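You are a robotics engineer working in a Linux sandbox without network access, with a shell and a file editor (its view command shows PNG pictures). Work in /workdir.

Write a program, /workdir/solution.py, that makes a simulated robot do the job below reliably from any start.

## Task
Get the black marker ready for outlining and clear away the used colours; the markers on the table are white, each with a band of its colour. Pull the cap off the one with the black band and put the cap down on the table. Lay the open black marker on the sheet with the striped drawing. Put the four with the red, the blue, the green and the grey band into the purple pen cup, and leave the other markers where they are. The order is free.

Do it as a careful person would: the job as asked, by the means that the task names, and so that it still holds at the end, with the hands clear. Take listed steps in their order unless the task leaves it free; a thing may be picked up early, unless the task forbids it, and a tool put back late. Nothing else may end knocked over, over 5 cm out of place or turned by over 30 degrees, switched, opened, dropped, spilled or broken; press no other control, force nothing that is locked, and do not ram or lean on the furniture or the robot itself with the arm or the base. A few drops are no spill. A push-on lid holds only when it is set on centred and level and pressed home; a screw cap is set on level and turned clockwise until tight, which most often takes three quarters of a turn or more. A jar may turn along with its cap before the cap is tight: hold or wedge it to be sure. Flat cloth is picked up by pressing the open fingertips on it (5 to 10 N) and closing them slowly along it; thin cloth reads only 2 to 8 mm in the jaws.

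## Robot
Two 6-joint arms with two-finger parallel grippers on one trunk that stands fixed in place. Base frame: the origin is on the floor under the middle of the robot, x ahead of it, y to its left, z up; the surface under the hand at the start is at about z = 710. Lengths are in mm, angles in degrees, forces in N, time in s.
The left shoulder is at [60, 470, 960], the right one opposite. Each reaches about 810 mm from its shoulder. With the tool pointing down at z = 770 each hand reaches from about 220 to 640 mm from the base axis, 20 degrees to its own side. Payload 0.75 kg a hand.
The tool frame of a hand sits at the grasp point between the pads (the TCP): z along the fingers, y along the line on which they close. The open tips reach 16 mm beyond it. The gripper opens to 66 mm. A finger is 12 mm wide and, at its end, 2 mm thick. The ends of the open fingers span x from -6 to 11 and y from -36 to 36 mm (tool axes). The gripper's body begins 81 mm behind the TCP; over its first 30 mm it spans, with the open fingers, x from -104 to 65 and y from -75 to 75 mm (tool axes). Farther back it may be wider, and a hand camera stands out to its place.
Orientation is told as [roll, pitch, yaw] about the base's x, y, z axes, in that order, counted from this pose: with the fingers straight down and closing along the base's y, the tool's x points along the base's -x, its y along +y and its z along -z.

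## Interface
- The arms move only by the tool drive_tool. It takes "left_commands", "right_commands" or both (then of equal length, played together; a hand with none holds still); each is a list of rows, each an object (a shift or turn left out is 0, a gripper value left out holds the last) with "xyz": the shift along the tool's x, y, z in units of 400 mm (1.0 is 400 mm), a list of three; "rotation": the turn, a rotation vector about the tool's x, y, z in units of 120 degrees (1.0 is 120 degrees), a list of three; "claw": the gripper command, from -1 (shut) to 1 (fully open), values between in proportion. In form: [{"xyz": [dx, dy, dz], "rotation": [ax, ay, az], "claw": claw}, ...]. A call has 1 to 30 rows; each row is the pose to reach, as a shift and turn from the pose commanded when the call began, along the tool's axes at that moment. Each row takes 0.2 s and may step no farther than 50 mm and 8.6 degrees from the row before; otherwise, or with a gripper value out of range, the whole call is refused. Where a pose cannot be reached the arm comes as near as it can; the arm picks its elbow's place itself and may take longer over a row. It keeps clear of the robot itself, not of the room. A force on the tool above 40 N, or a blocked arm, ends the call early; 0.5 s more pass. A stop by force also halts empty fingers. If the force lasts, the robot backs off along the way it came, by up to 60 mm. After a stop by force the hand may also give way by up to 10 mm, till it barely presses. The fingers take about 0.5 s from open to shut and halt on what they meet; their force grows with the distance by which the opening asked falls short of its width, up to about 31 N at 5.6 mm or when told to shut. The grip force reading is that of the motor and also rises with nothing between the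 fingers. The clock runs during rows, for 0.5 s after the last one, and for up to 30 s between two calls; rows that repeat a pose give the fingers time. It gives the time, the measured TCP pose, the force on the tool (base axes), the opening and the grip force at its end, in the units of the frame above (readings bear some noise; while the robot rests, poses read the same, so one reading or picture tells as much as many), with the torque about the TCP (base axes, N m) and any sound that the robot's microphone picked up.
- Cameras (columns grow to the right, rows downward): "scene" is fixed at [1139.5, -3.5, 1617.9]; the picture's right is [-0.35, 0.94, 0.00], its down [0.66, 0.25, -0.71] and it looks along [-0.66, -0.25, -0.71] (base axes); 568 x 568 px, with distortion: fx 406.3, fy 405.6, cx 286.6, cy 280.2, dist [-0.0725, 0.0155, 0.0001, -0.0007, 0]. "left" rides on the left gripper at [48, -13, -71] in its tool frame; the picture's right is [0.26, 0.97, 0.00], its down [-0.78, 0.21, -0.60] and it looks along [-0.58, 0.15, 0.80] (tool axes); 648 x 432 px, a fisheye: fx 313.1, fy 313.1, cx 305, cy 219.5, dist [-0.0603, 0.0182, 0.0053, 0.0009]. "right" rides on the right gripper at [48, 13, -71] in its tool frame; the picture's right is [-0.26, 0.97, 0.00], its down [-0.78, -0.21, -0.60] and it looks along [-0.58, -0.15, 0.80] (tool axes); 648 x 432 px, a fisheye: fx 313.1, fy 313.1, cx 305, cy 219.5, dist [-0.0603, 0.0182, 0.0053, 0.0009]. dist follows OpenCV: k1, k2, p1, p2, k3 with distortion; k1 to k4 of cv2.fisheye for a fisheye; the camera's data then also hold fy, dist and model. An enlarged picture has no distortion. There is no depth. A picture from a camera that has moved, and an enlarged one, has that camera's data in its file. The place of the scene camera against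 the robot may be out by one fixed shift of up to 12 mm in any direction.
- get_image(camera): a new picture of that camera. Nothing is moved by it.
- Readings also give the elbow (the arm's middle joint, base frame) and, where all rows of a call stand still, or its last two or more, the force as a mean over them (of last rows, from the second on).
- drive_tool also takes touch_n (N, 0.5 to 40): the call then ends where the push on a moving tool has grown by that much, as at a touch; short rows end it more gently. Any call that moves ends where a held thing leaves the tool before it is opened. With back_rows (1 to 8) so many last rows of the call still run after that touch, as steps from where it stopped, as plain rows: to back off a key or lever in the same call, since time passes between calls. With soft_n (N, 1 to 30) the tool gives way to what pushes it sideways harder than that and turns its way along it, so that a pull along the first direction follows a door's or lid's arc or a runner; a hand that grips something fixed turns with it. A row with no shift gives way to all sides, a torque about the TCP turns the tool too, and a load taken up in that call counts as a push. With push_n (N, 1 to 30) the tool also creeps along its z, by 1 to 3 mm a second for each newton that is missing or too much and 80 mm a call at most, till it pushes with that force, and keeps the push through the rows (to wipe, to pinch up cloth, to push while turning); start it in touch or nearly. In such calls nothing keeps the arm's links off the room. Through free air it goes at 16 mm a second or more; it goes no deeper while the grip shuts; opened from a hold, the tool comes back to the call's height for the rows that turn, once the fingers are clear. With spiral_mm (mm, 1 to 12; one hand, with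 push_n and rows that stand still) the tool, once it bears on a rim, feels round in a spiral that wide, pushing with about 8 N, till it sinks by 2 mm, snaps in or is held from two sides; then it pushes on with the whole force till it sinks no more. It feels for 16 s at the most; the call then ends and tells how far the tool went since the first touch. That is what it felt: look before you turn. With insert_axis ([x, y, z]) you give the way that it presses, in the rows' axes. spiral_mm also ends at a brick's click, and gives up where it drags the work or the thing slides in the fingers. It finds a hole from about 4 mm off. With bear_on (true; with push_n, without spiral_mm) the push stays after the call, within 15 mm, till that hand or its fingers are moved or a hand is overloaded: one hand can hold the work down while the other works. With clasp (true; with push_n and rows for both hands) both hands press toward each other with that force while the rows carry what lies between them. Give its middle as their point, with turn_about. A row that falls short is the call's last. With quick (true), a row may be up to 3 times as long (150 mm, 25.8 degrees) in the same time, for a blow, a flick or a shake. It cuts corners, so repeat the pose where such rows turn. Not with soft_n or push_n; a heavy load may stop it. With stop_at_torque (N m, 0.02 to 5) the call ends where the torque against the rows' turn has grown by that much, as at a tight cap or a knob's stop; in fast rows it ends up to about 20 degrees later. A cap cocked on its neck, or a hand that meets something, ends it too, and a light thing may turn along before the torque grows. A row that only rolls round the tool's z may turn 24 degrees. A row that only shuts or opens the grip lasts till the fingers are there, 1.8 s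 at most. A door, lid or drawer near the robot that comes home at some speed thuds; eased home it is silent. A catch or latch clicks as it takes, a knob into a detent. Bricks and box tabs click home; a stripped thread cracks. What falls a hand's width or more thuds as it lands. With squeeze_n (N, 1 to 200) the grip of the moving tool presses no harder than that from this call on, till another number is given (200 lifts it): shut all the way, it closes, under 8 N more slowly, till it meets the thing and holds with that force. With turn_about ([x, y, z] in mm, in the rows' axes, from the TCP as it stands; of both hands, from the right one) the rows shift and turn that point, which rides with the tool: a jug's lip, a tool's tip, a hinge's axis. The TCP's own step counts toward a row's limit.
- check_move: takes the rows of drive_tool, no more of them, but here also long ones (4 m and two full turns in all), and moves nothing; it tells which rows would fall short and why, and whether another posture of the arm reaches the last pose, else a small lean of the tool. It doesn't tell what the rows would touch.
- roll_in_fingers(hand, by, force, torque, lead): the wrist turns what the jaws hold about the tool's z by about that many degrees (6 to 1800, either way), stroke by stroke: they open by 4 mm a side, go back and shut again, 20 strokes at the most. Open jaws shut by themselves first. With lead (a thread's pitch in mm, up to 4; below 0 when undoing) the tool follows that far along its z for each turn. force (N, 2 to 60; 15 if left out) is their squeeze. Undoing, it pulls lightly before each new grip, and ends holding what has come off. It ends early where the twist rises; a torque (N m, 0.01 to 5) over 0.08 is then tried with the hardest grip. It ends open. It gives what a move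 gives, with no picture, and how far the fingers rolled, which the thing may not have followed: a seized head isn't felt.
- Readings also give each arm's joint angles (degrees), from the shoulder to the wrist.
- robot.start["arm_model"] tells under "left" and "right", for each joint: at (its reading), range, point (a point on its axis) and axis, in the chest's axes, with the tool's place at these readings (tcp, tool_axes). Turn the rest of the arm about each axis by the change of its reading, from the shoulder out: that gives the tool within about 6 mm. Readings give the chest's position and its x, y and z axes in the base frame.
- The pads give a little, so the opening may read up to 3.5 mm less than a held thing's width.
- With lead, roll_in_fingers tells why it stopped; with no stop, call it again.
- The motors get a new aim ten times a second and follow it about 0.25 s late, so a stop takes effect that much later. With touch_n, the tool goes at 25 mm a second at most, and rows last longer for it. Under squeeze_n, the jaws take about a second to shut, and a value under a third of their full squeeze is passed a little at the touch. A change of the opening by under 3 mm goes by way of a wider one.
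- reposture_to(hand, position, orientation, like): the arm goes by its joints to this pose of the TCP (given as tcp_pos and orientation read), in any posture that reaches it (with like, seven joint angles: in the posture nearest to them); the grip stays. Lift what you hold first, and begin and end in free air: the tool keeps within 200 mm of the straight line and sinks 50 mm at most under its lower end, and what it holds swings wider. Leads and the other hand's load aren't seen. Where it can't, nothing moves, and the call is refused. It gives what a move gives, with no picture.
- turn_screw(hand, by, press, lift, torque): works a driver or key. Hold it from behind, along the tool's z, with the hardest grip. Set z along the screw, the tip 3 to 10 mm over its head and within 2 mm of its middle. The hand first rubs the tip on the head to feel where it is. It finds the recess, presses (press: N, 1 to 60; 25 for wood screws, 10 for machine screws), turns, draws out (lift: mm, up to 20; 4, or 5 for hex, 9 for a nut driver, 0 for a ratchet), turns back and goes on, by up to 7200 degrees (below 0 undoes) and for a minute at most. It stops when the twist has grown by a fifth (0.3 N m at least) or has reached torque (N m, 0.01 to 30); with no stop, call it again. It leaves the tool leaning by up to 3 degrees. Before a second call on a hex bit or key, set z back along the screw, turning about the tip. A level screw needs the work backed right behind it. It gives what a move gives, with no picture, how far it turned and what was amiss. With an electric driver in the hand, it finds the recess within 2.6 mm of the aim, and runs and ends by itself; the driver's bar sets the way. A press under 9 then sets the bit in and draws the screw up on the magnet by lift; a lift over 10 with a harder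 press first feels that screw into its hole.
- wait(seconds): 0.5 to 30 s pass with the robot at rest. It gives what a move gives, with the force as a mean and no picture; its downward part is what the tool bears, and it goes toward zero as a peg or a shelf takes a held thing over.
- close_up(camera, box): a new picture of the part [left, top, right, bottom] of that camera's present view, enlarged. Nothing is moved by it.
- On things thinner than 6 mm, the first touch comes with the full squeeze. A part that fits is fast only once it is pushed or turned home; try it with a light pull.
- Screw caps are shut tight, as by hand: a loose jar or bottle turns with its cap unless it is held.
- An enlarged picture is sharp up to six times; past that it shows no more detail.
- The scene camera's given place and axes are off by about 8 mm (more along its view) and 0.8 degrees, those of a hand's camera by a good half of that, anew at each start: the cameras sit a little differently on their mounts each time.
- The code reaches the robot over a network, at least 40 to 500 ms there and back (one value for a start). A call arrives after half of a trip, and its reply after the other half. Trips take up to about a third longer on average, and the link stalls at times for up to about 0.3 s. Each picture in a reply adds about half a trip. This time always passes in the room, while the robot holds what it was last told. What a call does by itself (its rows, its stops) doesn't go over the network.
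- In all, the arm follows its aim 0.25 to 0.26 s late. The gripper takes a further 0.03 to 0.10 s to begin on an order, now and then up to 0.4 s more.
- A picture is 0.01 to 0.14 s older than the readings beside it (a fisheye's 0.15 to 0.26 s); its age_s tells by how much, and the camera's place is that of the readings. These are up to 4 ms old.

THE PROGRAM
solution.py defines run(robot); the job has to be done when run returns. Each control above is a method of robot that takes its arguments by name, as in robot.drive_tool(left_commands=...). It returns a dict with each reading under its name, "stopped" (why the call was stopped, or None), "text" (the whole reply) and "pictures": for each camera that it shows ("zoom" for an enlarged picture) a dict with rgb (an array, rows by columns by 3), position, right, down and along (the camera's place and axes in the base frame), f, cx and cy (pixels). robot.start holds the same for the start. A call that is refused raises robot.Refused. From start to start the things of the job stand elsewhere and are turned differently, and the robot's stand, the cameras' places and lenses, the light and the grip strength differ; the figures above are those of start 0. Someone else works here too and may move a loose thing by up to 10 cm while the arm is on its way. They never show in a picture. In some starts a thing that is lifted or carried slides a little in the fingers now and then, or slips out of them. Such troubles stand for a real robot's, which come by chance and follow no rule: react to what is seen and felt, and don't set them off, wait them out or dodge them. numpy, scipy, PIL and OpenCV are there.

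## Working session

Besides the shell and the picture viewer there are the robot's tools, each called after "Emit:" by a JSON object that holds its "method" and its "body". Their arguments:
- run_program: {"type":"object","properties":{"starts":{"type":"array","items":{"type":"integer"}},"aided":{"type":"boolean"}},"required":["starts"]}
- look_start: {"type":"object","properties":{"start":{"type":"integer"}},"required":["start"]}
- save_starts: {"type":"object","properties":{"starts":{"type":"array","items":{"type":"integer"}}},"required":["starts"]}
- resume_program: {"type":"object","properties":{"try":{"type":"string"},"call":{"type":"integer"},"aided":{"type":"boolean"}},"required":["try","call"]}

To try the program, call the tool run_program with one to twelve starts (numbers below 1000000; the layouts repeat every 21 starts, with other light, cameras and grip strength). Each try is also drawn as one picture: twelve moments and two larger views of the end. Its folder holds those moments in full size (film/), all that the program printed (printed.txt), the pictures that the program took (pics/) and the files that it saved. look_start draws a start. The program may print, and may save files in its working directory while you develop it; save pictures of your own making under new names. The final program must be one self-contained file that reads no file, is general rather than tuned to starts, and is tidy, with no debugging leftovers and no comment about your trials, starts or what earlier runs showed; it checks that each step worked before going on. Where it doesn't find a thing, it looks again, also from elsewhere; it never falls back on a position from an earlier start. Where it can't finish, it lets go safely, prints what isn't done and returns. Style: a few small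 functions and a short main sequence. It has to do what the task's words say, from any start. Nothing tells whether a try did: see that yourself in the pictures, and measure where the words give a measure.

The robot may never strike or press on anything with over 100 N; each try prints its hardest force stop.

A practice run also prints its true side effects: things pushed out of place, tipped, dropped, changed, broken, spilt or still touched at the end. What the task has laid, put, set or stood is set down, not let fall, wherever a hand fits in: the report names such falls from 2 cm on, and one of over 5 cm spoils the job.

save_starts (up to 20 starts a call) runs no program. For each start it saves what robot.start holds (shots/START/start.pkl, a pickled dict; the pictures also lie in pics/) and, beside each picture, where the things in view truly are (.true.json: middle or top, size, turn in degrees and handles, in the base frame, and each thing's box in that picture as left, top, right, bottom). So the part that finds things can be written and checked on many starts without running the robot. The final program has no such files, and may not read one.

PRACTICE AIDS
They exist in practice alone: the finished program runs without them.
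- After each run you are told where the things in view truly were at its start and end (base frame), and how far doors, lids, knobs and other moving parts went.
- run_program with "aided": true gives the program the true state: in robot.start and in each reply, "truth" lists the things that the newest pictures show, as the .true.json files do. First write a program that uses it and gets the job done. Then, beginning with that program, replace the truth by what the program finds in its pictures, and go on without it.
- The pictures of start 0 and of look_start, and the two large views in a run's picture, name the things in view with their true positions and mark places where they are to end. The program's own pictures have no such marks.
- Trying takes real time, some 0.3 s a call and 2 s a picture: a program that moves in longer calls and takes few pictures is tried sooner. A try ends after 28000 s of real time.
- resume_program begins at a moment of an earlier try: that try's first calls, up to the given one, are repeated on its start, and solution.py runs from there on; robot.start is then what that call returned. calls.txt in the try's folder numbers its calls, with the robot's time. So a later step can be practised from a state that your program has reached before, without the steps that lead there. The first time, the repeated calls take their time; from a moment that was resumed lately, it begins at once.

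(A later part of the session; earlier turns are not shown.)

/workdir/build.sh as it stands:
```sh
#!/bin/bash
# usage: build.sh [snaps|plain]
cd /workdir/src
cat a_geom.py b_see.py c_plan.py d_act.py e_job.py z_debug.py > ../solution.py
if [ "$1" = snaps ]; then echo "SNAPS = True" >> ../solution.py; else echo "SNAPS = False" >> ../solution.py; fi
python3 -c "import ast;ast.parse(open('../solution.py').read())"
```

```bash
cd /workdir; cat src/c_plan.py
```

```text
# ---------------------------------------------------------------- planning

@dataclass
class World:
    markers: list
    cup: np.ndarray = None       # middle of its foot
    sheet: np.ndarray = None     # pose
    caps: list = field(default_factory=list)
    table: np.ndarray = None     # x and y of places that are known to be table

    def marker(self, colour):
        return next((m for m in self.markers if m.colour == colour), None)

    def obstacles(self, without=None):
        """Balls (x, y, z, radius) that the hands must keep out of."""
        parts = [(m.points(), 7) for m in self.markers if m is not without] + [([cap], 18) for cap in self.caps]
        parts.append(([[PLATFORM[0], y, PLATFORM[1]] for y in range(-600, 601, 20)], 15))
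        if self.cup is not None:
            parts += [(circle(self.cup + z * UP, CUP_FOOT + z / 8, 16), 10) for z in range(10, 131, 20)]
        return np.concatenate([np.c_[points, np.full(len(points), radius)] for points, radius in parts])


@dataclass
class Grasp:
    """A hold across a marker near one end; the fingers tilt toward the other, free end."""
    hand: str
    place: float
    tilt: float
    roll: float
    opening: float = 26.
    cost: float = 0.

    def free_end(self):
        return TAIL if self.place > (TAIL + TIP) / 2 else TIP

    def pose(self, marker):
        free = marker.way * np.sign(self.free_end())
        return self.holding(marker.at(self.place), free, np.cross(UP, free), self.roll)

    def look_pose(self, marker):
        end = replace(self, place=BY_CAP if self.free_end() == TAIL else BY_TAIL)
        return backed(end.pose(marker), NEAR)

    def holding(self, point, free, across, roll=0):
        R = np.c_[-free, across, np.cross(-free, across)] @ rot([1, 0, 0], roll) @ rot([0, 1, 0], -self.tilt)
        return pose(R, point - R @ [1, 0, 11 + self.tilt / 12])

    def over_cup(self, foot, way, lean):
        """The pose that has the free end at foot and the top leaning away from the hand."""
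        up = rot(np.cross(UP, way), lean) @ UP
        return self.holding(foot + abs(self.free_end() - self.place) * up, -up, -np.cross(UP, way))


def backed(T, by):
    return shifted(T, -by * T[:3, 2])


def hand_boxes(gap):
    """Fingers, rail, camera, housing and wrist as pairs of opposite corners in the tool frame."""
    y = gap / 2
    return np.array([[[-8, -y - 6, 5], [10, y + 6, 17]], [[-15, -y - 15, -20], [17, y + 15, 5]],
                     [[-27, -y - 24, -81], [27, y + 24, -20]], [[-25, -75, -110], [25, 75, -81]],
                     [[25, -30, -100], [65, 30, -68]], [[-104, -28, -150], [-25, 28, -98]],
                     [[-38, -45, -240], [38, 45, -110]]])


def hand_points(gap):
    return np.array([p for low, high in hand_boxes(gap) for p in product(*np.linspace(low, high, 3).T)])


def clearance(poses, gap, obstacles):
    boxes = hand_boxes(gap)
    points = np.array([apply(np.linalg.inv(T), obstacles[:, :3]) for T in poses])[:, :, None]
    outside = np.maximum(np.maximum(boxes[:, 0] - points, points - boxes[:, 1]), 0)
    return (np.linalg.norm(outside, axis=3).min((0, 2)) - obstacles[:, 3]).min()


def fitted(grasp, marker, obstacles):
    """The grasp with its opening and cost at this marker, or None where it is out of reach or has no room."""
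    T = grasp.pose(marker)
    path = [T, shifted(T, 30 * UP), grasp.look_pose(marker)]
    room = joint_room(grasp.hand, path)
    if room > 2:
        for opening in (36, 26) if abs(grasp.roll) < 15 else (26,):
            free = clearance(path, opening, obstacles)
            if free > 2:
                cost = (abs(grasp.tilt - 22) / 15 + (grasp.roll / 11) ** 2 + (36 - opening) / 10
                        + max(0, 10 - room) / 3 + max(0, 12 - free) / 4)
                return replace(grasp, opening=opening, cost=cost)
    return None


def grasps(marker, obstacles, hands=HANDS, places=(BY_CAP, BY_TAIL), tilts=(0, 12, 22, 32, 40)):
    """The ways to take this marker, the best first."""
    options = [fitted(Grasp(*g), marker, obstacles) for g in product(hands, places, tilts, (0, -12, 12, -22, 22))]
    return sorted((g for g in options if g), key=lambda g: g.cost)


def cup_path(grasp, cup, way, lean):
    """The poses to look at the cup from, over it, just inside it and at its bottom."""
    return [grasp.over_cup(cup + along * way + height * UP, way, lean)
            for along, height in ((-130, 150), (0, 150), (-3, 85), (-14, 14))]


def cup_entry(grasp, world):
    """The best (cost, way, lean) to bring the held marker into the cup, or None."""
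    options, obstacles = [], World([]).obstacles()
    for angle, lean in product(range(-150, 151, 15), (15, 5)):
        path = cup_path(grasp, world.cup, heading(angle), lean)
        room = joint_room(grasp.hand, path)
        if room > 2 and grasp.tilt + lean > 20 and clearance(path, 26, obstacles) > 10:
            cost = abs(angle) / 90 + (15 - lean) / 10 + max(0, 12 - room) / 3 + max(0, 35 - grasp.tilt - lean) / 10
            options.append((cost, heading(angle), lean))
    return min(options, key=lambda o: o[0], default=None)


def plan_clearing(marker, world):
    """(cost, grasp) for the best grasp that also reaches into the cup, or None."""
    options = []
    for grasp in grasps(marker, world.obstacles(marker)):
        if not options or grasp.cost < min(o[0] for o in options):
            entry = cup_entry(grasp, world)
            options += [(grasp.cost + entry[0], grasp)] if entry else []
    return min(options, key=lambda o: o[0], default=None)


def plan_uncapping(marker, world):
    """(cost, barrel grasp, cap grasp) for the two hands at the marker where it lies, or None."""
    if max(np.linalg.norm((marker.at(-30) - shoulder)[:2]) for shoulder in SHOULDER.values()) > 740:
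        return None
    options, obstacles, tilts = [], world.obstacles(marker), (22, 32, 40)
    holder = min(HANDS, key=lambda hand: np.linalg.norm(world.sheet[:3, 3] - SHOULDER[hand]))
    caps = grasps(marker, obstacles, [hand for hand in HANDS if hand != holder], [BY_CAP], tilts)
    for cap in caps[:4]:
        if fitted(cap, replace(marker, band=marker.at(PULL)), obstacles):
            busy = apply(cap.pose(marker), hand_points(cap.opening))
            crowded = np.r_[obstacles, np.c_[busy, np.full(len(busy), 25)]]
            options += [(barrel.cost + cap.cost, barrel, cap)
                        for barrel in grasps(marker, crowded, [holder], [BY_TAIL], tilts)]
    return min(options, key=lambda o: o[0], default=None)


def free_spots(marker, world):
    """Poses of the marker on bare table, from the middle between the arms outward."""
    sheet = apply(world.sheet, [[x, y, 6] for x in np.linspace(-.5, .5, 16) * SHEET[0]
                                for y in np.linspace(-.5, .5, 12) * SHEET[1]])
    things = np.r_[world.obstacles(marker)[:, :3], sheet]
    spots = [replace(marker, band=np.array([x, y, AXIS]), way=heading(a)) for x, y, a in product(
        np.arange(AREA[0][0], AREA[1][0], 20), np.arange(-300, 301, 25), range(0, 360, 15))]
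    points = np.array([spot.at(np.linspace(TAIL, TIP + PULL, 12))[:, :2] for spot in spots])
    edges = ConvexHull(world.table).equations
    free = ((points @ edges[:, :2].T + edges[:, 2]).max((1, 2)) < -25) & (
        KDTree(things[:, :2]).query(points)[0].min(1) > 35)
    return sorted(compress(spots, free), key=lambda spot: np.linalg.norm(spot.at(-30) - [400, 0, AXIS]))


def plan_shift(marker, world, plan_next):
    """(grasp, spot) to lay the marker where plan_next finds a way on, or None."""
    obstacles, options = world.obstacles(marker), []
    picks = grasps(marker, obstacles, places=(BY_CAP, BY_TAIL, *BY_MIDDLE))[:20]
    rest = replace(world, markers=[m for m in world.markers if m is not marker])
    for spot in free_spots(marker, world) if picks else []:
        if plan := plan_next(spot, rest):
            options += [(pick.cost + laying.cost + 2 * plan[0], pick, spot)
                        for pick in picks if (laying := fitted(pick, spot, obstacles))]
        if options and min(o[0] for o in options) < 5 + len(options) / 100:
            break
    return min(options, key=lambda o: o[0])[1:] if options else None


def plan_laying(grasp, marker, world):
    """The spot in the middle of the sheet that this grasp reaches best, or None."""
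    options = []
    for angle in range(0, 360, 10):
        way = heading(angle)
        spot = replace(marker, band=np.r_[world.sheet[:2, 3], AXIS + 3] + 40 * way, way=way)
        if laying := fitted(grasp, spot, world.obstacles(marker)):
            options.append((laying.cost - abs(way @ world.sheet[:3, 0]), spot))
    return min(options, key=lambda o: o[0])[1] if options else None


def viewpoints(hand, target, count, steepest=.5):
    """Tool poses from which the hand's camera sees the target, as unlike each other as they can be."""
    poses = []
    for yaw, tilt, spin, distance in product(range(0, 360, 30), (0, 20, 40), range(0, 360, 45), (260, 360, 460)):
        R = rot(UP, yaw) @ rot([0, 1, 0], -tilt) @ DOWN @ rot(UP, spin)
        sight = R @ unit([-.33, 0, 1])
        T = pose(R, target - distance * sight - R @ [48, 0, -71])
        if -sight[2] > steepest and T[2, 3] > HIGH + 20 and min(T[0, 3], backed(T, WRIST)[0, 3]) > 230:
            poses.append(T)
    q = np.array([joints(hand, T) for T in poses])
    easy = ((q - JOINT_LOW).min(1) > 8) & ((JOINT_HIGH - q).min(1) > 8) & (np.abs(q[:, 3]) < 100)
    poses, q = np.array(poses)[easy], q[easy] * [3, 3, 3, 1, 1, 1]
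    if not len(q):
        return []
    chosen = [np.argmin(np.linalg.norm(q - q.mean(0), axis=1))]
    while len(chosen) < min(count, len(q)):
        chosen.append(np.argmax(np.linalg.norm(q[:, None] - q[chosen], axis=2).min(1)))
    return poses[sorted(chosen, key=lambda i: q[i, 5])]
```

```bash
cd /workdir; cat src/d_act.py
```

```text
# ---------------------------------------------------------------- the robot

def camera_pose(cam):
    return pose(np.c_[cam['right'], cam['down'], cam['along']], cam['position'])


def placed(cam, T):
    return dict(cam, right=T[:3, 0], down=T[:3, 1], along=T[:3, 2], position=T[:3, 3])


def nudge(x):
    return pose(Rotation.from_rotvec(x[3:], degrees=True).as_matrix(), x[:3])


class Arm:
    """One arm in true poses: its errors are six joint offsets and the shift and turn of its camera."""

    def __init__(self, robot, hand, readings):
        self.robot, self.hand, self.readings = robot, hand, readings
        self.errors = np.zeros(12)
        self.held = None             # the grasp, and the marker as it lay

    def read(self, name):
        return self.readings[f'{self.hand}_{name}']

    def read_pose(self):
        R = Rotation.from_euler('xyz', self.read('orientation'), degrees=True).as_matrix()
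        return pose(R @ DOWN, self.read('tcp_pos'))

    def pose(self):
        return forward(self.hand, joints(self.hand, self.read_pose()) + self.errors[:6])

    def holds(self):
        return 6 < self.read('finger_gap') < 17

    def drive(self, rows):
        reply = self.robot.drive_tool(**{f'{self.hand}_commands': rows})
        self.readings.update(reply)
        if self.held and not self.holds():
            self.held = None
            raise Trouble(f'the marker slipped out of the {self.hand} hand')
        if reply['stopped']:
            raise Trouble(f'the {self.hand} arm stopped: {reply["stopped"]}')

    def follow(self, path):
        """Go through these poses from where the hand is, in rows that are short enough."""
        def step(A, B):
            D = np.linalg.inv(A) @ B
            return np.r_[D[:3, 3], Rotation.from_matrix(D[:3, :3]).as_rotvec(degrees=True)]
        poses = [self.read_pose()]
        for T in path:
            start = poses[-1]
            d = step(start, forward(self.hand, joints(self.hand, T) - self.errors[:6]))
            n = int(max(np.linalg.norm(d[:3]) / 35, np.linalg.norm(d[3:]) / 7)) + 1
            poses += [start @ nudge(d * i / n) for i in range(1, n + 1)]
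        for i in range(0, len(poses) - 1, 20):
            steps = [step(poses[i], T) for T in poses[i + 1:i + 21]]
            self.drive([{'xyz': list(d[:3] / 400), 'rotation': list(d[3:] / 120)} for d in steps])

    def settle(self, T, within=2.):
        for _ in range(4):
            self.follow([T])
            if np.linalg.norm(self.pose()[:3, 3] - T[:3, 3]) < within:
                return
        if np.linalg.norm(self.pose()[:3, 3] - T[:3, 3]) > within + 6:
            raise Trouble(f'the {self.hand} hand did not get to its place')

    def travel(self, T, cup=None):
        """Go by the joints and high over the table; with the cup's place given, high only near the cup."""
        body = hand_points(self.read('finger_gap'))
        if self.held:
            grasp, marker = self.held
            body = np.r_[body, apply(np.linalg.inv(grasp.pose(marker)), marker.points())]

        def above(P):
            points = apply(P, body)
            away = 0 if cup is None else np.linalg.norm(points[:, :2] - cup[:2], axis=1) - 160
            floor = HIGH - np.clip(np.minimum(away, points[:, 0] - PLATFORM[0] - 40), 0, 100)
            return shifted(P, max(0, (floor - points[:, 2]).max()) * UP)
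        first, last = joints(self.hand, above(self.pose())), joints(self.hand, above(T))
        n = int(np.abs(last - first).sum() / 7) + 2
        self.follow([above(forward(self.hand, q)) for q in np.linspace(first, last, n)])
        self.settle(T, 6.)

    def jaws(self, opening):
        start = self.read('finger_gap')
        self.drive([{'claw': float(np.clip(gap / 33 - 1, -1, 1))} for gap in np.linspace(start, opening, 5)[1:]])

    def park(self):
        """Fold the arm back over the platform, out of the scene camera's view of the table."""
        inward = -70 if self.hand == 'left' else 70
        T = forward(self.hand, [inward, -30, 115, 0, 85, 0])
        if np.linalg.norm(self.pose()[:3, 3] - T[:3, 3]) > 30:
            self.travel(T)

    def picture(self, box=None):
        """A picture from the hand's camera at its true place, with the fingers marked as hidden."""
        if box is None:
            cam = self.robot.get_image(camera=self.hand)['pictures'][self.hand]
        else:
            cam = self.robot.close_up(camera=self.hand, box=box)['pictures']['zoom']
        T = self.pose()
        cam = placed(cam, T @ nudge(self.errors[6:]) @ np.linalg.inv(self.read_pose()) @ camera_pose(cam))
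        mask = np.zeros(cam['rgb'].shape[:2], np.uint8)
        for side, back in product((-1, 1), range(0, 88, 8)):
            corners = [[1 + a * (6 + .3 * d), side * (self.read('finger_gap') / 2 + b * min(2 + .36 * d, 24)), 17 - d]
                       for a, b, d in product((-1, 1), (0, 1), (back, back + 8))]
            outline = np.clip(project(cam, apply(T, corners)), -9999, 9999).astype(np.int32)
            cv2.fillConvexPoly(mask, cv2.convexHull(outline), 1)
        cam['hidden'] = cv2.dilate(mask, np.ones((25, 25))) > 0
        if box is None:
            v, u = np.indices(mask.shape)
            cam['hidden'] |= np.hypot(u - cam['cx'], v - cam['cy']) > .98 * cam['f']
        return cam


class Scene:
    """The fixed camera; its errors are a shift and a turn."""

    def __init__(self, robot):
        self.robot, self.errors = robot, np.zeros(6)

    def corrected(self, cam):
        T = camera_pose(cam)
        return placed(cam, pose(nudge(self.errors)[:3, :3] @ T[:3, :3], T[:3, 3] + self.errors[:3]))

    def picture(self):
        return self.corrected(self.robot.get_image(camera='scene')['pictures']['scene'])

    def table(self):
        """A whole picture, and a map of the table made from enlarged parts of it."""
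        whole, parts = self.picture(), []
        tile = (AREA[1] - AREA[0]) / [2, 4]
        for index in product(range(2), range(4)):
            corners = project(whole, [[*(AREA[0] + np.add(index, c) * tile), AXIS] for c in product((0, 1), (0, 1))])
            middle, half = (corners.min(0) + corners.max(0)) / 2, np.ptp(corners, axis=0).max() / 2 + 3
            box = np.clip([middle - half, middle + half], 0, np.array(whole['rgb'].shape[1::-1]) - 1).astype(int)
            if (box[1] - box[0]).min() > 30:
                parts.append(self.robot.close_up(camera='scene', box=box.ravel().tolist())['pictures']['zoom'])
        return whole, top_view([self.corrected(cam) for cam in parts], *AREA)


# ---------------------------------------------------------------- calibration

def features(view):
    """Places and descriptors of the details that lie flat on the table, which leaves out the cup."""
    magenta = cv2.blur(view[..., [0, 2]].mean(2) - view[..., 1], (21, 21)) > .25
    usable = cv2.erode(np.uint8(view[..., 3]), np.ones((9, 9))) > cv2.dilate(np.uint8(magenta), np.ones((21, 21)))
    grey = np.uint8(np.clip(np.exp(view[..., :3]).mean(2), 0, 255))
    keys, descriptors = cv2.SIFT_create(contrastThreshold=.012).detectAndCompute(grey, np.uint8(usable))
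    return np.array([[*(key.pt + AREA[0]), AXIS] for key in keys]), descriptors


def matched(first, second):
    """The places of the same details in two maps."""
    if min(len(first[0]), len(second[0])) > 10:
        pairs = [(first[0][m.queryIdx], second[0][m.trainIdx])
                 for m, other in cv2.BFMatcher().knnMatch(first[1], second[1], k=2) if m.distance < .8 * other.distance]
        pairs = np.array([(a, b) for a, b in pairs if np.linalg.norm(a - b) < 130])
        if len(pairs) > 10:
            agree = cv2.estimateAffine2D(pairs[:, 0, :2].copy(), pairs[:, 1, :2].copy(), ransacReprojThreshold=3)[1]
            if agree is not None and agree.sum() > 10:
                return pairs[agree.ravel() > 0]
    return np.zeros((0, 2, 3))


def fit_errors(sights, eye):
    """The errors of the scene camera and both arms under which all saw the details at the same places."""
    def landing(origin, ways):
        return (origin + ways * (TABLE + 2 - origin[2]) / ways[:, 2:])[:, :2]

    def misfit(x):
        errors, parts = dict(zip(HANDS, x[6:].reshape(2, 12))), []
        for hand, T, camera, pairs in sights:
            true = forward(hand, joints(hand, T) + errors[hand][:6]) @ nudge(errors[hand][6:]) @ np.linalg.inv(T)
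            origin = apply(true, camera)
            parts.append(landing(origin, apply(true, pairs[:, 0]) - origin)
                         - landing(eye + x[:3], (pairs[:, 1] - eye) @ nudge(x[:6])[:3, :3].T))
        return np.r_[np.concatenate(parts).ravel(), 2 * x / usual]
    usual = np.r_[np.repeat([8, .8], 3), np.tile(np.repeat([.7, 2, 4.5, .4], 3), 2)]
    fit = least_squares(misfit, np.zeros(30), loss='soft_l1', x_scale=usual)
    return fit.x, np.abs(fit.fun).mean()


def calibrate(scene, arms):
    """Let both hands and the scene camera look at the same details, and take out their errors."""
    whole, view = scene.table()
    after = features(view)
    for _ in range(3):
        before, sights = after, []
        for arm in arms.values():
            for T in viewpoints(arm.hand, np.median(before[0], axis=0), 7):
                arm.travel(T)
                cam = arm.picture([130, 0, 480, 300])
                pairs = matched(features(top_view([cam], *AREA)), before)
                if len(pairs):
                    sights.append((arm.hand, arm.pose(), cam['position'], pairs))
            arm.park()
        after = features(scene.table()[1])
        again = matched(before, after)
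        still = len(again) > len(before[0]) / 4 and np.abs(again[:, 0] - again[:, 1]).mean() < 1
        if still and all(sum(sight[0] == hand for sight in sights) >= 3 for hand in HANDS):
            errors, misfit = fit_errors(sights, whole['position'])
            note('calibration', errors, misfit, [len(s[3]) for s in sights], np.median(before[0], axis=0), len(again), len(before[0]))
            if misfit < 1:
                scene.errors, arms['left'].errors, arms['right'].errors = np.split(errors, [6, 18])
                return True
    return False
```

```bash
cd /workdir; cat src/e_job.py src/z_debug.py; cat dev/d1.py
```

```text
# ---------------------------------------------------------------- handling

def look_around(arm, middle):
    """The markers that the hand's camera sees round this place."""
    cam, low = arm.picture(), np.round(middle[:2]) - 190
    return find_markers(top_view([cam], low, low + 380), low, cam['position']), cam


def sight(arm, grasp, marker, world):
    """Bring the hand near the marker, and return the marker as the hand sees it from there."""
    T = grasp.look_pose(marker)
    arm.jaws(66)
    arm.travel(T)
    seen = [m for m in look_around(arm, marker.at(-30))[0] if m.colour == marker.colour]
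    note('sight', marker.colour, grasp, [(m.band - marker.band, np.degrees(np.cross(marker.way, m.way)[2])) for m in seen])
    for m in seen:
        if np.linalg.norm(m.band - marker.band) < 15 and m.way @ marker.way > .985:
            return m
    raise Trouble(f'the {marker.colour} marker is not where it was')


def reach(arm, grasp, marker):
    """Set the open fingers down round the marker."""
    T = grasp.pose(marker)
    arm.jaws(grasp.opening)
    arm.settle(shifted(T, 30 * UP), 3.)
    arm.settle(shifted(T, 16 * UP))
    arm.follow([shifted(T, 5 * UP)])
    arm.follow([shifted(T, -2 * UP)])
    note('reach', arm.pose()[:3, 3] - T[:3, 3], arm.read('force'))
    if arm.pose()[2, 3] > T[2, 3] + 2:
        arm.follow([shifted(T, -1 * UP)])
        note('reach', arm.pose()[:3, 3] - T[:3, 3], arm.read('force'))


def grip(arm, grasp, marker):
    arm.jaws(0)
    note('grip', arm.read('finger_gap'), arm.read('grip_force'), arm.pose()[:3, 3] - grasp.pose(marker)[:3, 3])
    if not arm.holds():
        raise Trouble(f'the {arm.hand} hand did not get the {marker.colour} marker')
    arm.held = grasp, marker


def rise(arm, by=45):
    arm.follow([shifted(arm.pose(), by * UP)])


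def pick(arm, grasp, marker, world):
    marker = sight(arm, grasp, marker, world)
    reach(arm, grasp, marker)
    grip(arm, grasp, marker)
    arm.follow([shifted(grasp.pose(marker), 30 * UP), grasp.look_pose(marker)])


def let_go(arm):
    arm.held = None
    arm.jaws(28)
    rise(arm)


def lay(arm, spot, world):
    """Set the held marker down at this spot."""
    grasp = arm.held[0]
    T = grasp.pose(spot)
    arm.travel(grasp.look_pose(spot), world.cup)
    arm.settle(shifted(T, 30 * UP), 3.)
    arm.follow([shifted(T, 10 * UP)])
    arm.follow([T])
    note('lay', arm.pose()[:3, 3] - T[:3, 3], arm.read('force'))
    let_go(arm)


def put_in_cup(arm, world):
    """Stand the held marker in the cup."""
    grasp = arm.held[0]
    for _ in range(3):
        entry = cup_entry(grasp, world)
        if entry is None:
            break
        arm.travel(cup_path(grasp, world.cup, *entry[1:])[0], world.cup)
        cup = find_cup(arm.picture(), *AREA)
        note('cup', entry, None if cup is None else cup - world.cup)
        if cup is None:
            break
        moved, world.cup = np.linalg.norm(cup - world.cup) > 15, np.r_[cup[:2], TABLE]
        if not moved:
            _, over, inside, bottom = cup_path(grasp, world.cup, *entry[1:])
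            arm.settle(over)
            snap(arm, 'over')
            arm.follow([inside])
            for share in np.linspace(0, 1, 6)[1:]:
                T = shifted(inside, share * (bottom - inside)[:3, 3])
                arm.follow([T])
                note('down', arm.pose()[:3, 3] - T[:3, 3], arm.read('force'))
            snap(arm, 'in')
            arm.held = None
            arm.jaws(30)
            arm.follow([shifted(backed(arm.pose(), 35), 15 * UP)])
            snap(arm, 'out')
            return
    raise Trouble('the cup is not in sight or not within reach')


def pull_cap(arms, barrel, cap, marker, world):
    """Hold the marker down by its tail, draw the cap off with the other hand and leave it on the table."""
    work = [(arms[grasp.hand], grasp) for grasp in (barrel, cap)]
    seen = [sight(arm, grasp, marker, world) for arm, grasp in work]
    for (arm, grasp), m in zip(work, seen):
        reach(arm, grasp, m)
    for (arm, grasp), m in zip(work, seen):
        grip(arm, grasp, m)
    puller, start = arms[cap.hand], cap.pose(seen[1])
    snap(puller, 'grip')
    for s in np.linspace(0, PULL, 7)[1:]:
        puller.follow([shifted(start, s * marker.way + 2 * UP)])
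        note('pull', puller.pose()[:3, 3] - start[:3, 3], puller.read('force'), arms[barrel.hand].pose()[:3, 3] - barrel.pose(seen[0])[:3, 3], puller.read('finger_gap'), arms[barrel.hand].read('finger_gap'))
    snap(puller, 'pulled')
    world.caps.append(marker.at(BY_CAP + PULL))
    let_go(puller)
    puller.park()
    rise(arms[barrel.hand])


# ---------------------------------------------------------------- the job

def survey(scene, arms, old):
    """What lies where, as the scene camera sees it with the arms out of the way."""
    for arm in arms.values():
        arm.park()
    whole, view = scene.table()
    markers = find_markers(view, AREA[0], whole['position'])
    things = np.concatenate([old.table] + [m.points()[:, :2] for m in markers])
    table = things if len(old.table) else np.r_[things, bare_table(view, AREA[0], things)]
    return World(markers, find_cup(whole, *AREA), find_sheet(view, AREA[0]), old.caps, table)


def search(arms, world, colour):
    """Look for a marker with the hands' cameras, first round the cup, which may hide it."""
    places = [np.array([x, y, AXIS]) for x, y in product((290, 430, 570), range(-420, 421, 140))]
    for place in sorted(places, key=lambda p: np.linalg.norm(p - world.cup - [-100, 60, 0])):
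        arm = arms['left' if place[1] > 0 else 'right']
        for T in viewpoints(arm.hand, place, 2, .85):
            arm.travel(T)
            for marker in look_around(arm, place)[0]:
                if marker.colour == colour:
                    world.markers.append(marker)
                    return marker
        arm.park()
    raise Trouble(f'the {colour} marker is nowhere to be seen')


def shift(arms, marker, world, plan_next):
    """Lay the marker at a free spot from which the job can go on."""
    plan = plan_shift(marker, world, plan_next)
    if plan is None:
        raise Trouble(f'the {marker.colour} marker lies out of reach')
    grasp, spot = plan
    note('shift', spot)
    pick(arms[grasp.hand], grasp, marker, world)
    lay(arms[grasp.hand], spot, world)


def run(robot):
    readings = dict(robot.start)
    scene, arms = Scene(robot), {hand: Arm(robot, hand, readings) for hand in HANDS}
    for arm in arms.values():
        arm.park()
    calibrate(scene, arms)
    world, todo = World([], table=np.zeros((0, 2))), [*USED, 'black']
    for _ in range(10):
        if not todo:
            break
        world = survey(scene, arms, world)
        note('world', [(m.colour, m.band[:2]) for m in world.markers], world.cup)
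        colour = todo[0]
        try:
            marker = world.marker(colour) or search(arms, world, colour)
            if colour != 'black':
                plan = plan_clearing(marker, world)
                if plan is None:
                    shift(arms, marker, world, plan_clearing)
                    continue
                pick(arms[plan[1].hand], plan[1], marker, world)
                put_in_cup(arms[plan[1].hand], world)
            else:
                plan = plan_uncapping(marker, world)
                if plan is None:
                    shift(arms, marker, world, plan_uncapping)
                    continue
                pull_cap(arms, *plan[1:], marker, world)
                lay(arms[plan[1].hand], plan_laying(plan[1], marker, world), world)
                snap(arms[plan[1].hand], 'laid')
            todo.pop(0)
        except Trouble as trouble:
            print(trouble)
            for arm in arms.values():
                if arm.held:
                    lay(arm, arm.held[1], world)
                elif arm.pose()[2, 3] < HIGH:
                    let_go(arm)
    world = survey(scene, arms, world)
    note('world', [(m.colour, m.band[:2]) for m in world.markers], world.cup)


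# ---- debug only
import pickle, traceback
np.set_printoptions(suppress=True, precision=1, linewidth=200)
LOG, VIEWS, CLOCK = [], [], {}
def note(*a):
    LOG.append(f"[{CLOCK['r'].n} {CLOCK['r'].t:.0f}s] " + ' '.join(str(x) for x in a).replace('array', '').replace('np.float64', ''))
def snap(arm, name):
    if SNAPS:
        c = arm.picture(); s = CLOCK['r'].get_image(camera='scene')['pictures']['scene']
        u, v = np.clip(project(s, arm.pose()[:3, 3] - [0, 0, 30]), 50, 517).astype(int)
        z = CLOCK['r'].close_up(camera='scene', box=[int(u - 50), int(v - 50), int(u + 50), int(v + 50)])['pictures']['zoom']
        cv2.imwrite(f"snap_{CLOCK['r'].n:03d}_{name}.jpg", np.hstack([c['rgb'], cv2.resize(z['rgb'], (432, 432))])[..., ::-1])
class Spy:
    def __init__(s, r): s.r, s.start, s.Refused, s.n, s.t = r, r.start, r.Refused, 0, 0
    def __getattr__(s, k):
        def f(**kw):
            s.n += 1; r = getattr(s.r, k)(**kw); s.t = r.get('time_s', s.t)
            if r.get('stopped'): note('STOPPED', r['text'][:400])
            for key in r:
                if 'sound' in key or 'hear' in key: note('SOUND', key, r[key])
            return r
        return f
_find, _run, _print = find_markers, run, print
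def find_markers(view, low, eye):
    out = _find(view, low, eye)
    VIEWS.append((CLOCK['r'].n, cv2.imencode('.png', np.uint8(np.clip(np.dstack([np.exp(view[..., :3]) - 7.5, view[..., 3] * 255]), 0, 255)))[1], low, eye, [(m.colour, m.band, m.way) for m in out]))
    return out
def print(*a):
    note('PRINT', *a); _print(f"[{CLOCK['r'].n}]", *a)
def run(robot):
    CLOCK['r'] = Spy(robot)
    try: _run(CLOCK['r'])
    except Exception: _print(traceback.format_exc()[-900:])
    open('notes.txt', 'w').write('\n'.join(LOG) + '\n'); pickle.dump(VIEWS, open('views.pkl', 'wb'))
import pickle,json,time,sys
exec(''.join(open(f'/workdir/src/{n}.py').read() for n in('a_geom','b_see','c_plan')))
import det
from multiprocessing import Pool
np.set_printoptions(suppress=True,precision=0,linewidth=160)
def world(i):
    tr=json.load(open(f'/workdir/shots/{i}/pics/000_scene.true.json'));tr={t['name']:t for t in (tr if isinstance(tr,list) else tr['things'])}
    T=det.truth(np.array(tr['mauve marker']['centre']))
    M=[Marker(n if n in BANDS else None,np.r_[p,AXIS],np.r_[u,0],None) for n,(p,u) in T.items()]
    return World(M,np.r_[tr['pen cup']['centre'][:2],TABLE],pose(rot(UP,94),tr['striped drawing']['centre']),[],np.array(tr['mauve marker']['centre'][:2])-[400,-101]+np.array([[250,-450],[700,-450],[700,100],[600,215],[320,215],[250,150]]))
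g2s=lambda g:f"{g.hand[0]}{g.place:.0f}/t{g.tilt}/r{g.roll}/o{g.opening}"
def job(i):
    w=world(i);out=f'{i} cup {w.cup[:2]} m {w.markers[5].band[:2]}';t0=time.time()
    for c in USED:
        m=w.marker(c);p=plan_clearing(m,w)
        if p: e=cup_entry(p[1],w);out+=f' | {c} {g2s(p[1])} a{np.degrees(np.arctan2(e[1][1],e[1][0])):.0f} l{e[2]} c{p[0]:.1f}'
        else:
            s=plan_shift(m,w,plan_clearing);out+=f' | {c} '+('NONE' if not s else f'shift {g2s(s[0])} {s[1].band[:2]}')
        w.markers=[x for x in w.markers if x is not m]
    m=w.marker('black');s=plan_shift(m,w,plan_uncapping)
    if s:
        w.markers=[x for x in w.markers if x is not m];u=plan_uncapping(s[1],w);l=plan_laying(u[1],s[1],w)
        out+=f'\n     black {g2s(s[0])} {s[1].band[:2]} {s[1].way[:2]*10} c{u[0]:.1f} {g2s(u[1])} {g2s(u[2])} lay {None if l is None else l.way[:2]*10}'
    else: out+='\n     black NONE'
    return out+f' {time.time()-t0:.0f}s'
if __name__=='__main__':
    for o in Pool(2).imap(job,range(21)): print(o)
```

```bash
cd /workdir; ./build.sh snaps; ls runs | tail -5; ls /tmp/*.pkl; cat shots/0/pics/000_scene.true.json | head -80
```

```text
007_start3
007_start4
007_start5
007_start7
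007_start9
/tmp/A.pkl
/tmp/C.pkl
/tmp/R.pkl
/tmp/V.pkl
/tmp/res.pkl
{"time_s": 0.0, "things": [{"name": "black marker", "centre": [517.0, -237.0, 716.0], "size": [12.0, 13.0, 128.0], "yaw": -88.0, "tilt": 90, "foot_top_z": [710.0, 722.0], "box": [268, 334, 304, 352]}, {"name": "white table", "top": [440.0, -355.0, 710.0], "size": [1000.0, 420.0], "yaw": -90.0}, {"name": "striped drawing", "centre": [352.0, -327.0, 711.0], "corners": [[463.0, -467.0, 726.0], [436.0, -177.0, 724.0], [240.0, -184.0, 710.0], [255.0, -479.0, 719.0]], "top_z": 730.0, "own_corners": [[240.0, -184.0, 710.0], [255.0, -479.0, 719.0], [463.0, -467.0, 726.0], [438.0, -181.0, 730.0]], "lies_open": 1.0, "box": [223, 260, 338, 329]}, {"name": "red marker", "centre": [296.0, -61.0, 716.0], "size": [12.0, 13.0, 128.0], "yaw": -177.0, "tilt": 90, "foot_top_z": [710.0, 722.0], "box": [369, 288, 376, 315]}, {"name": "pen cup", "centre": [418.0, 108.0, 759.0], "size": [86.0, 86.0, 98.0], "yaw": -1.0, "tilt": 0, "foot_top_z": [710.0, 808.0], "box": [411, 320, 451, 367]}, {"name": "grey marker", "centre": [518.0, -34.0, 716.0], "size": [12.0, 13.0, 128.0], "yaw": 79.0, "tilt": 90, "foot_top_z": [710.0, 722.0], "box": [348, 361, 389, 377]}, {"name": "cornflower blue marker", "centre": [540.0, -130.0, 716.0], "size": [12.0, 13.0, 128.0], "yaw": -26.0, "tilt": 90, "foot_top_z": [710.0, 722.0], "box": [308, 352, 336, 382]}, {"name": "emerald green marker", "centre": [308.0, 184.0, 716.0], "size": [12.0, 13.0, 128.0], "yaw": -44.0, "tilt": 90, "foot_top_z": [710.0, 722.0], "box": [435, 324, 472, 338]}, {"name": "red marker cap", "centre": [348.0, -45.0, 716.0], "size": [12.0, 13.0, 30.0], "yaw": -154.0, "tilt": 90, "foot_top_z": [710.0, 722.0], "box": [371, 314, 377, 324]}, {"name": "emerald green marker cap", "centre":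 [306.0, 238.0, 716.0], "size": [12.0, 13.0, 30.0], "yaw": -22.0, "tilt": 90, "foot_top_z": [710.0, 722.0], "box": [471, 334, 484, 340]}, {"name": "mauve marker cap", "centre": [413.0, -155.0, 716.0], "size": [12.0, 13.0, 30.0], "yaw": 87.0, "tilt": 90, "foot_top_z": [710.0, 722.0], "box": [325, 322, 336, 328]}, {"name": "peach marker cap", "centre": [436.0, -142.0, 716.0], "size": [12.0, 13.0, 30.0], "yaw": 103.0, "tilt": 90, "foot_top_z": [710.0, 722.0], "box": [327, 330, 338, 334]}, {"name": "rose pink marker cap", "centre": [453.0, -161.0, 716.0], "size": [12.0, 13.0, 30.0], "yaw": 101.0, "tilt": 90, "foot_top_z": [710.0, 722.0], "box": [319, 333, 330, 338]}, {"name": "peach marker", "centre": [425.0, -89.0, 716.0], "size": [12.0, 13.0, 128.0], "yaw": 101.0, "tilt": 90, "foot_top_z": [710.0, 722.0], "box": [337, 331, 376, 340]}, {"name": "mauve marker", "centre": [400.0, -101.0, 716.0], "size": [12.0, 13.0, 128.0], "yaw": 86.0, "tilt": 90, "foot_top_z": [710.0, 722.0], "box": [336, 323, 374, 332]}, {"name": "rose pink marker", "centre": [442.0, -107.0, 716.0], "size": [12.0, 13.0, 128.0], "yaw": 103.0, "tilt": 90, "foot_top_z": [710.0, 722.0], "box": [330, 334, 368, 343]}]}
```

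View /workdir/start0/pics/000_scene.png

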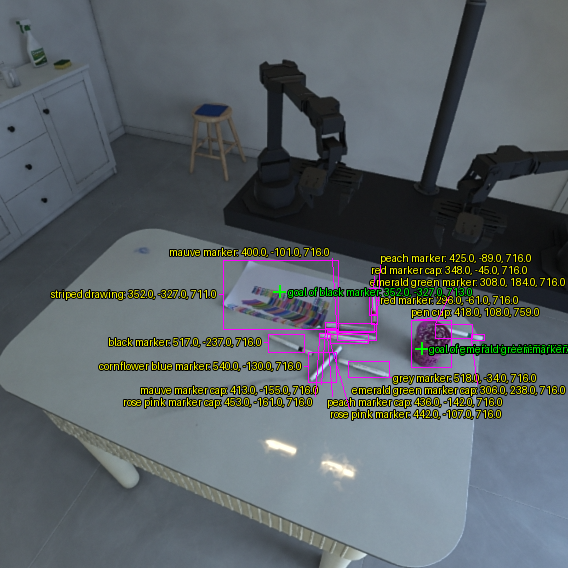

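Emit:
{"method": "run_program", "body": {"starts": [0,2]}}

```text
start 0: the program ran to its end; ended at 785 s after 448 calls; force stops 6, the hardest at 40 N; side effects: none; picture: runs/008_start0/film.png
truly, at the start (base frame, mm): black marker middle [517.0, -237.0, 716.0], turned -88.0 degrees; white table top [440.0, -355.0, 710.0], turned -90.0 degrees; striped drawing middle [352.0, -327.0, 711.0], its own corners [[240.0, -184.0, 710.0], [255.0, -479.0, 719.0], [463.0, -467.0, 726.0], [438.0, -181.0, 730.0]], 100% lying open; red marker middle [296.0, -61.0, 716.0], turned -177.0 degrees; pen cup middle [418.0, 108.0, 759.0], turned -1.0 degrees; grey marker middle [518.0, -34.0, 716.0], turned 79.0 degrees; cornflower blue marker middle [540.0, -130.0, 716.0], turned -26.0 degrees; emerald green marker middle [308.0, 184.0, 716.0], turned -44.0 degrees; red marker cap middle [348.0, -45.0, 716.0], turned -154.0 degrees; emerald green marker cap middle [306.0, 238.0, 716.0], turned -22.0 degrees; mauve marker cap middle [413.0, -155.0, 716.0], turned 87.0 degrees; peach marker cap middle [436.0, -142.0, 716.0], turned 103.0 degrees; rose pink marker cap middle [453.0, -161.0, 716.0], turned 101.0 degrees; peach marker middle [425.0, -89.0, 716.0], turned 101.0 degrees; mauve marker middle [400.0, -101.0, 716.0], turned 86.0 degrees; rose pink marker middle [442.0, -107.0, 716.0], turned 103.0 degrees
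truly, at the end (base frame, mm): black marker middle [517.0, -237.0, 716.0], turned -88.0 degrees; white table top [440.0, -355.0, 710.0], turned -90.0 degrees; striped drawing middle [352.0, -327.0, 711.0], its own corners [[240.0, -184.0, 710.0], [255.0, -479.0, 719.0], [463.0, -467.0, 726.0], [438.0, -181.0, 730.0]], 100% lying open; red marker middle [296.0, -61.0, 716.0], turned -177.0 degrees; pen cup middle [418.0, 108.0, 759.0], turned -1.0 degrees; grey marker middle [518.0, -34.0, 716.0], turned 79.0 degrees; cornflower blue marker middle [542.0, -130.0, 715.0], turned -114.0 degrees; emerald green marker middle [308.0, 184.0, 716.0], turned -44.0 degrees; emerald green marker cap middle [306.0, 238.0, 716.0], turned -22.0 degrees
truly, parts that move: table drawer slides from 0 (shut) to 300 (open) mm: 0 at the start, 0 to 0 on the way, 0 at the end
[114] the right arm stopped: stopped in row 1 (right hand): the force on the tool passed its limit at 40 N (the readings are from after the stop); the commanded pose is now the measured one
[150] the cup is not in sight or not within reach
[193] the cup is not in sight or not within reach
[229] the right arm stopped: stopped in row 1 (right hand): the force on the tool passed its limit at 40 N (the readings are from after the stop); the commanded pose is now the measured one
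[261] the right arm stopped: stopped in row 2 (right hand): the force on the tool passed its limit at 40 N (the readings are from after the stop); the commanded pose is now the measured one
[297] the cup is not in sight or not within reach
[343] the cup is not in sight or not within reach
[380] the right arm stopped: stopped in row 2 (right hand): the force on the tool passed its limit at 40 N (the readings are from after the stop); the commanded pose is now the measured one
[408] the right arm stopped: stopped in row 1 (right hand): the force on the tool passed its limit at 40 N (the readings are from after the stop); the commanded pose is now the measured one
[434] the right arm stopped: stopped in row 2 (right hand): the force on the tool passed its limit at 40 N (the readings are from after the stop); the commanded pose is now the measured one

start 2: the program ran to its end; ended at 741 s after 502 calls; force stops 3, the hardest at 40 N; side effects: none; picture: runs/008_start2/film.png
truly, at the start (base frame, mm): black marker middle [567.0, -237.0, 716.0], turned -88.0 degrees; white table top [490.0, -355.0, 710.0], turned -90.0 degrees; striped drawing middle [402.0, -327.0, 711.0], its own corners [[290.0, -184.0, 710.0], [305.0, -479.0, 719.0], [513.0, -467.0, 726.0], [488.0, -181.0, 730.0]], 100% lying open; red marker middle [346.0, -61.0, 716.0], turned -177.0 degrees; pen cup middle [343.0, 47.0, 759.0], turned -77.0 degrees; grey marker middle [568.0, -34.0, 716.0], turned 79.0 degrees; cornflower blue marker middle [590.0, -130.0, 716.0], turned -26.0 degrees; emerald green marker middle [358.0, 184.0, 716.0], turned -44.0 degrees; emerald green marker cap middle [356.0, 238.0, 716.0], turned -22.0 degrees; red marker cap middle [398.0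, -45.0, 716.0], turned -154.0 degrees; mauve marker middle [450.0, -101.0, 716.0], turned 86.0 degrees; peach marker middle [475.0, -89.0, 716.0], turned 101.0 degrees; rose pink marker middle [492.0, -107.0, 716.0], turned 103.0 degrees; mauve marker cap middle [463.0, -155.0, 716.0], turned 87.0 degrees; rose pink marker cap middle [503.0, -161.0, 716.0], turned 101.0 degrees; peach marker cap middle [486.0, -142.0, 716.0], turned 103.0 degrees
truly, at the end (base frame, mm): black marker middle [567.0, -237.0, 716.0], turned -88.0 degrees; white table top [490.0, -355.0, 710.0], turned -90.0 degrees; striped drawing middle [402.0, -327.0, 711.0], its own corners [[290.0, -184.0, 710.0], [305.0, -479.0, 719.0], [513.0, -467.0, 726.0], [488.0, -181.0, 730.0]], 100% lying open; red marker middle [356.0, -72.0, 716.0], turned -159.0 degrees; pen cup middle [343.0, 47.0, 759.0], turned -77.0 degrees; grey marker middle [346.0, 56.0, 770.0], turned -22.0 degrees; cornflower blue marker middle [361.0, 55.0, 775.0], turned -157.0 degrees; emerald green marker middle [358.0, 184.0, 716.0], turned -44.0 degrees; grey marker cap middle [370.0, 74.0, 815.0], turned -22.0 degrees; cornflower blue marker cap middle [380.0, 63.0, 826.0], turned -157.0 degrees; emerald green marker cap middle [356.0, 238.0, 716.0], turned -22.0 degrees
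truly, parts that move: table drawer slides from 0 (shut) to 300 (open) mm: 0 at the start, 0 to 0 on the way, 0 at the end
[223] the right arm stopped: stopped in row 1 (right hand): the force on the tool passed its limit at 40 N (the readings are from after the stop); the commanded pose is now the measured one
[251] the right arm stopped: stopped in row 2 (right hand): the force on the tool passed its limit at 40 N (the readings are from after the stop); the commanded pose is now the measured one
[285] the cup is not in sight or not within reach
[325] the cup is not in sight or not within reach
[369] the cup is not in sight or not within reach
[412] the cup is not in sight or not within reach
[448] the right arm stopped: stopped in row 1 (right hand): the force on the tool passed its limit at 40 N (the readings are from after the stop); the commanded pose is now the measured one
[480] the cup is not in sight or not within reach
```

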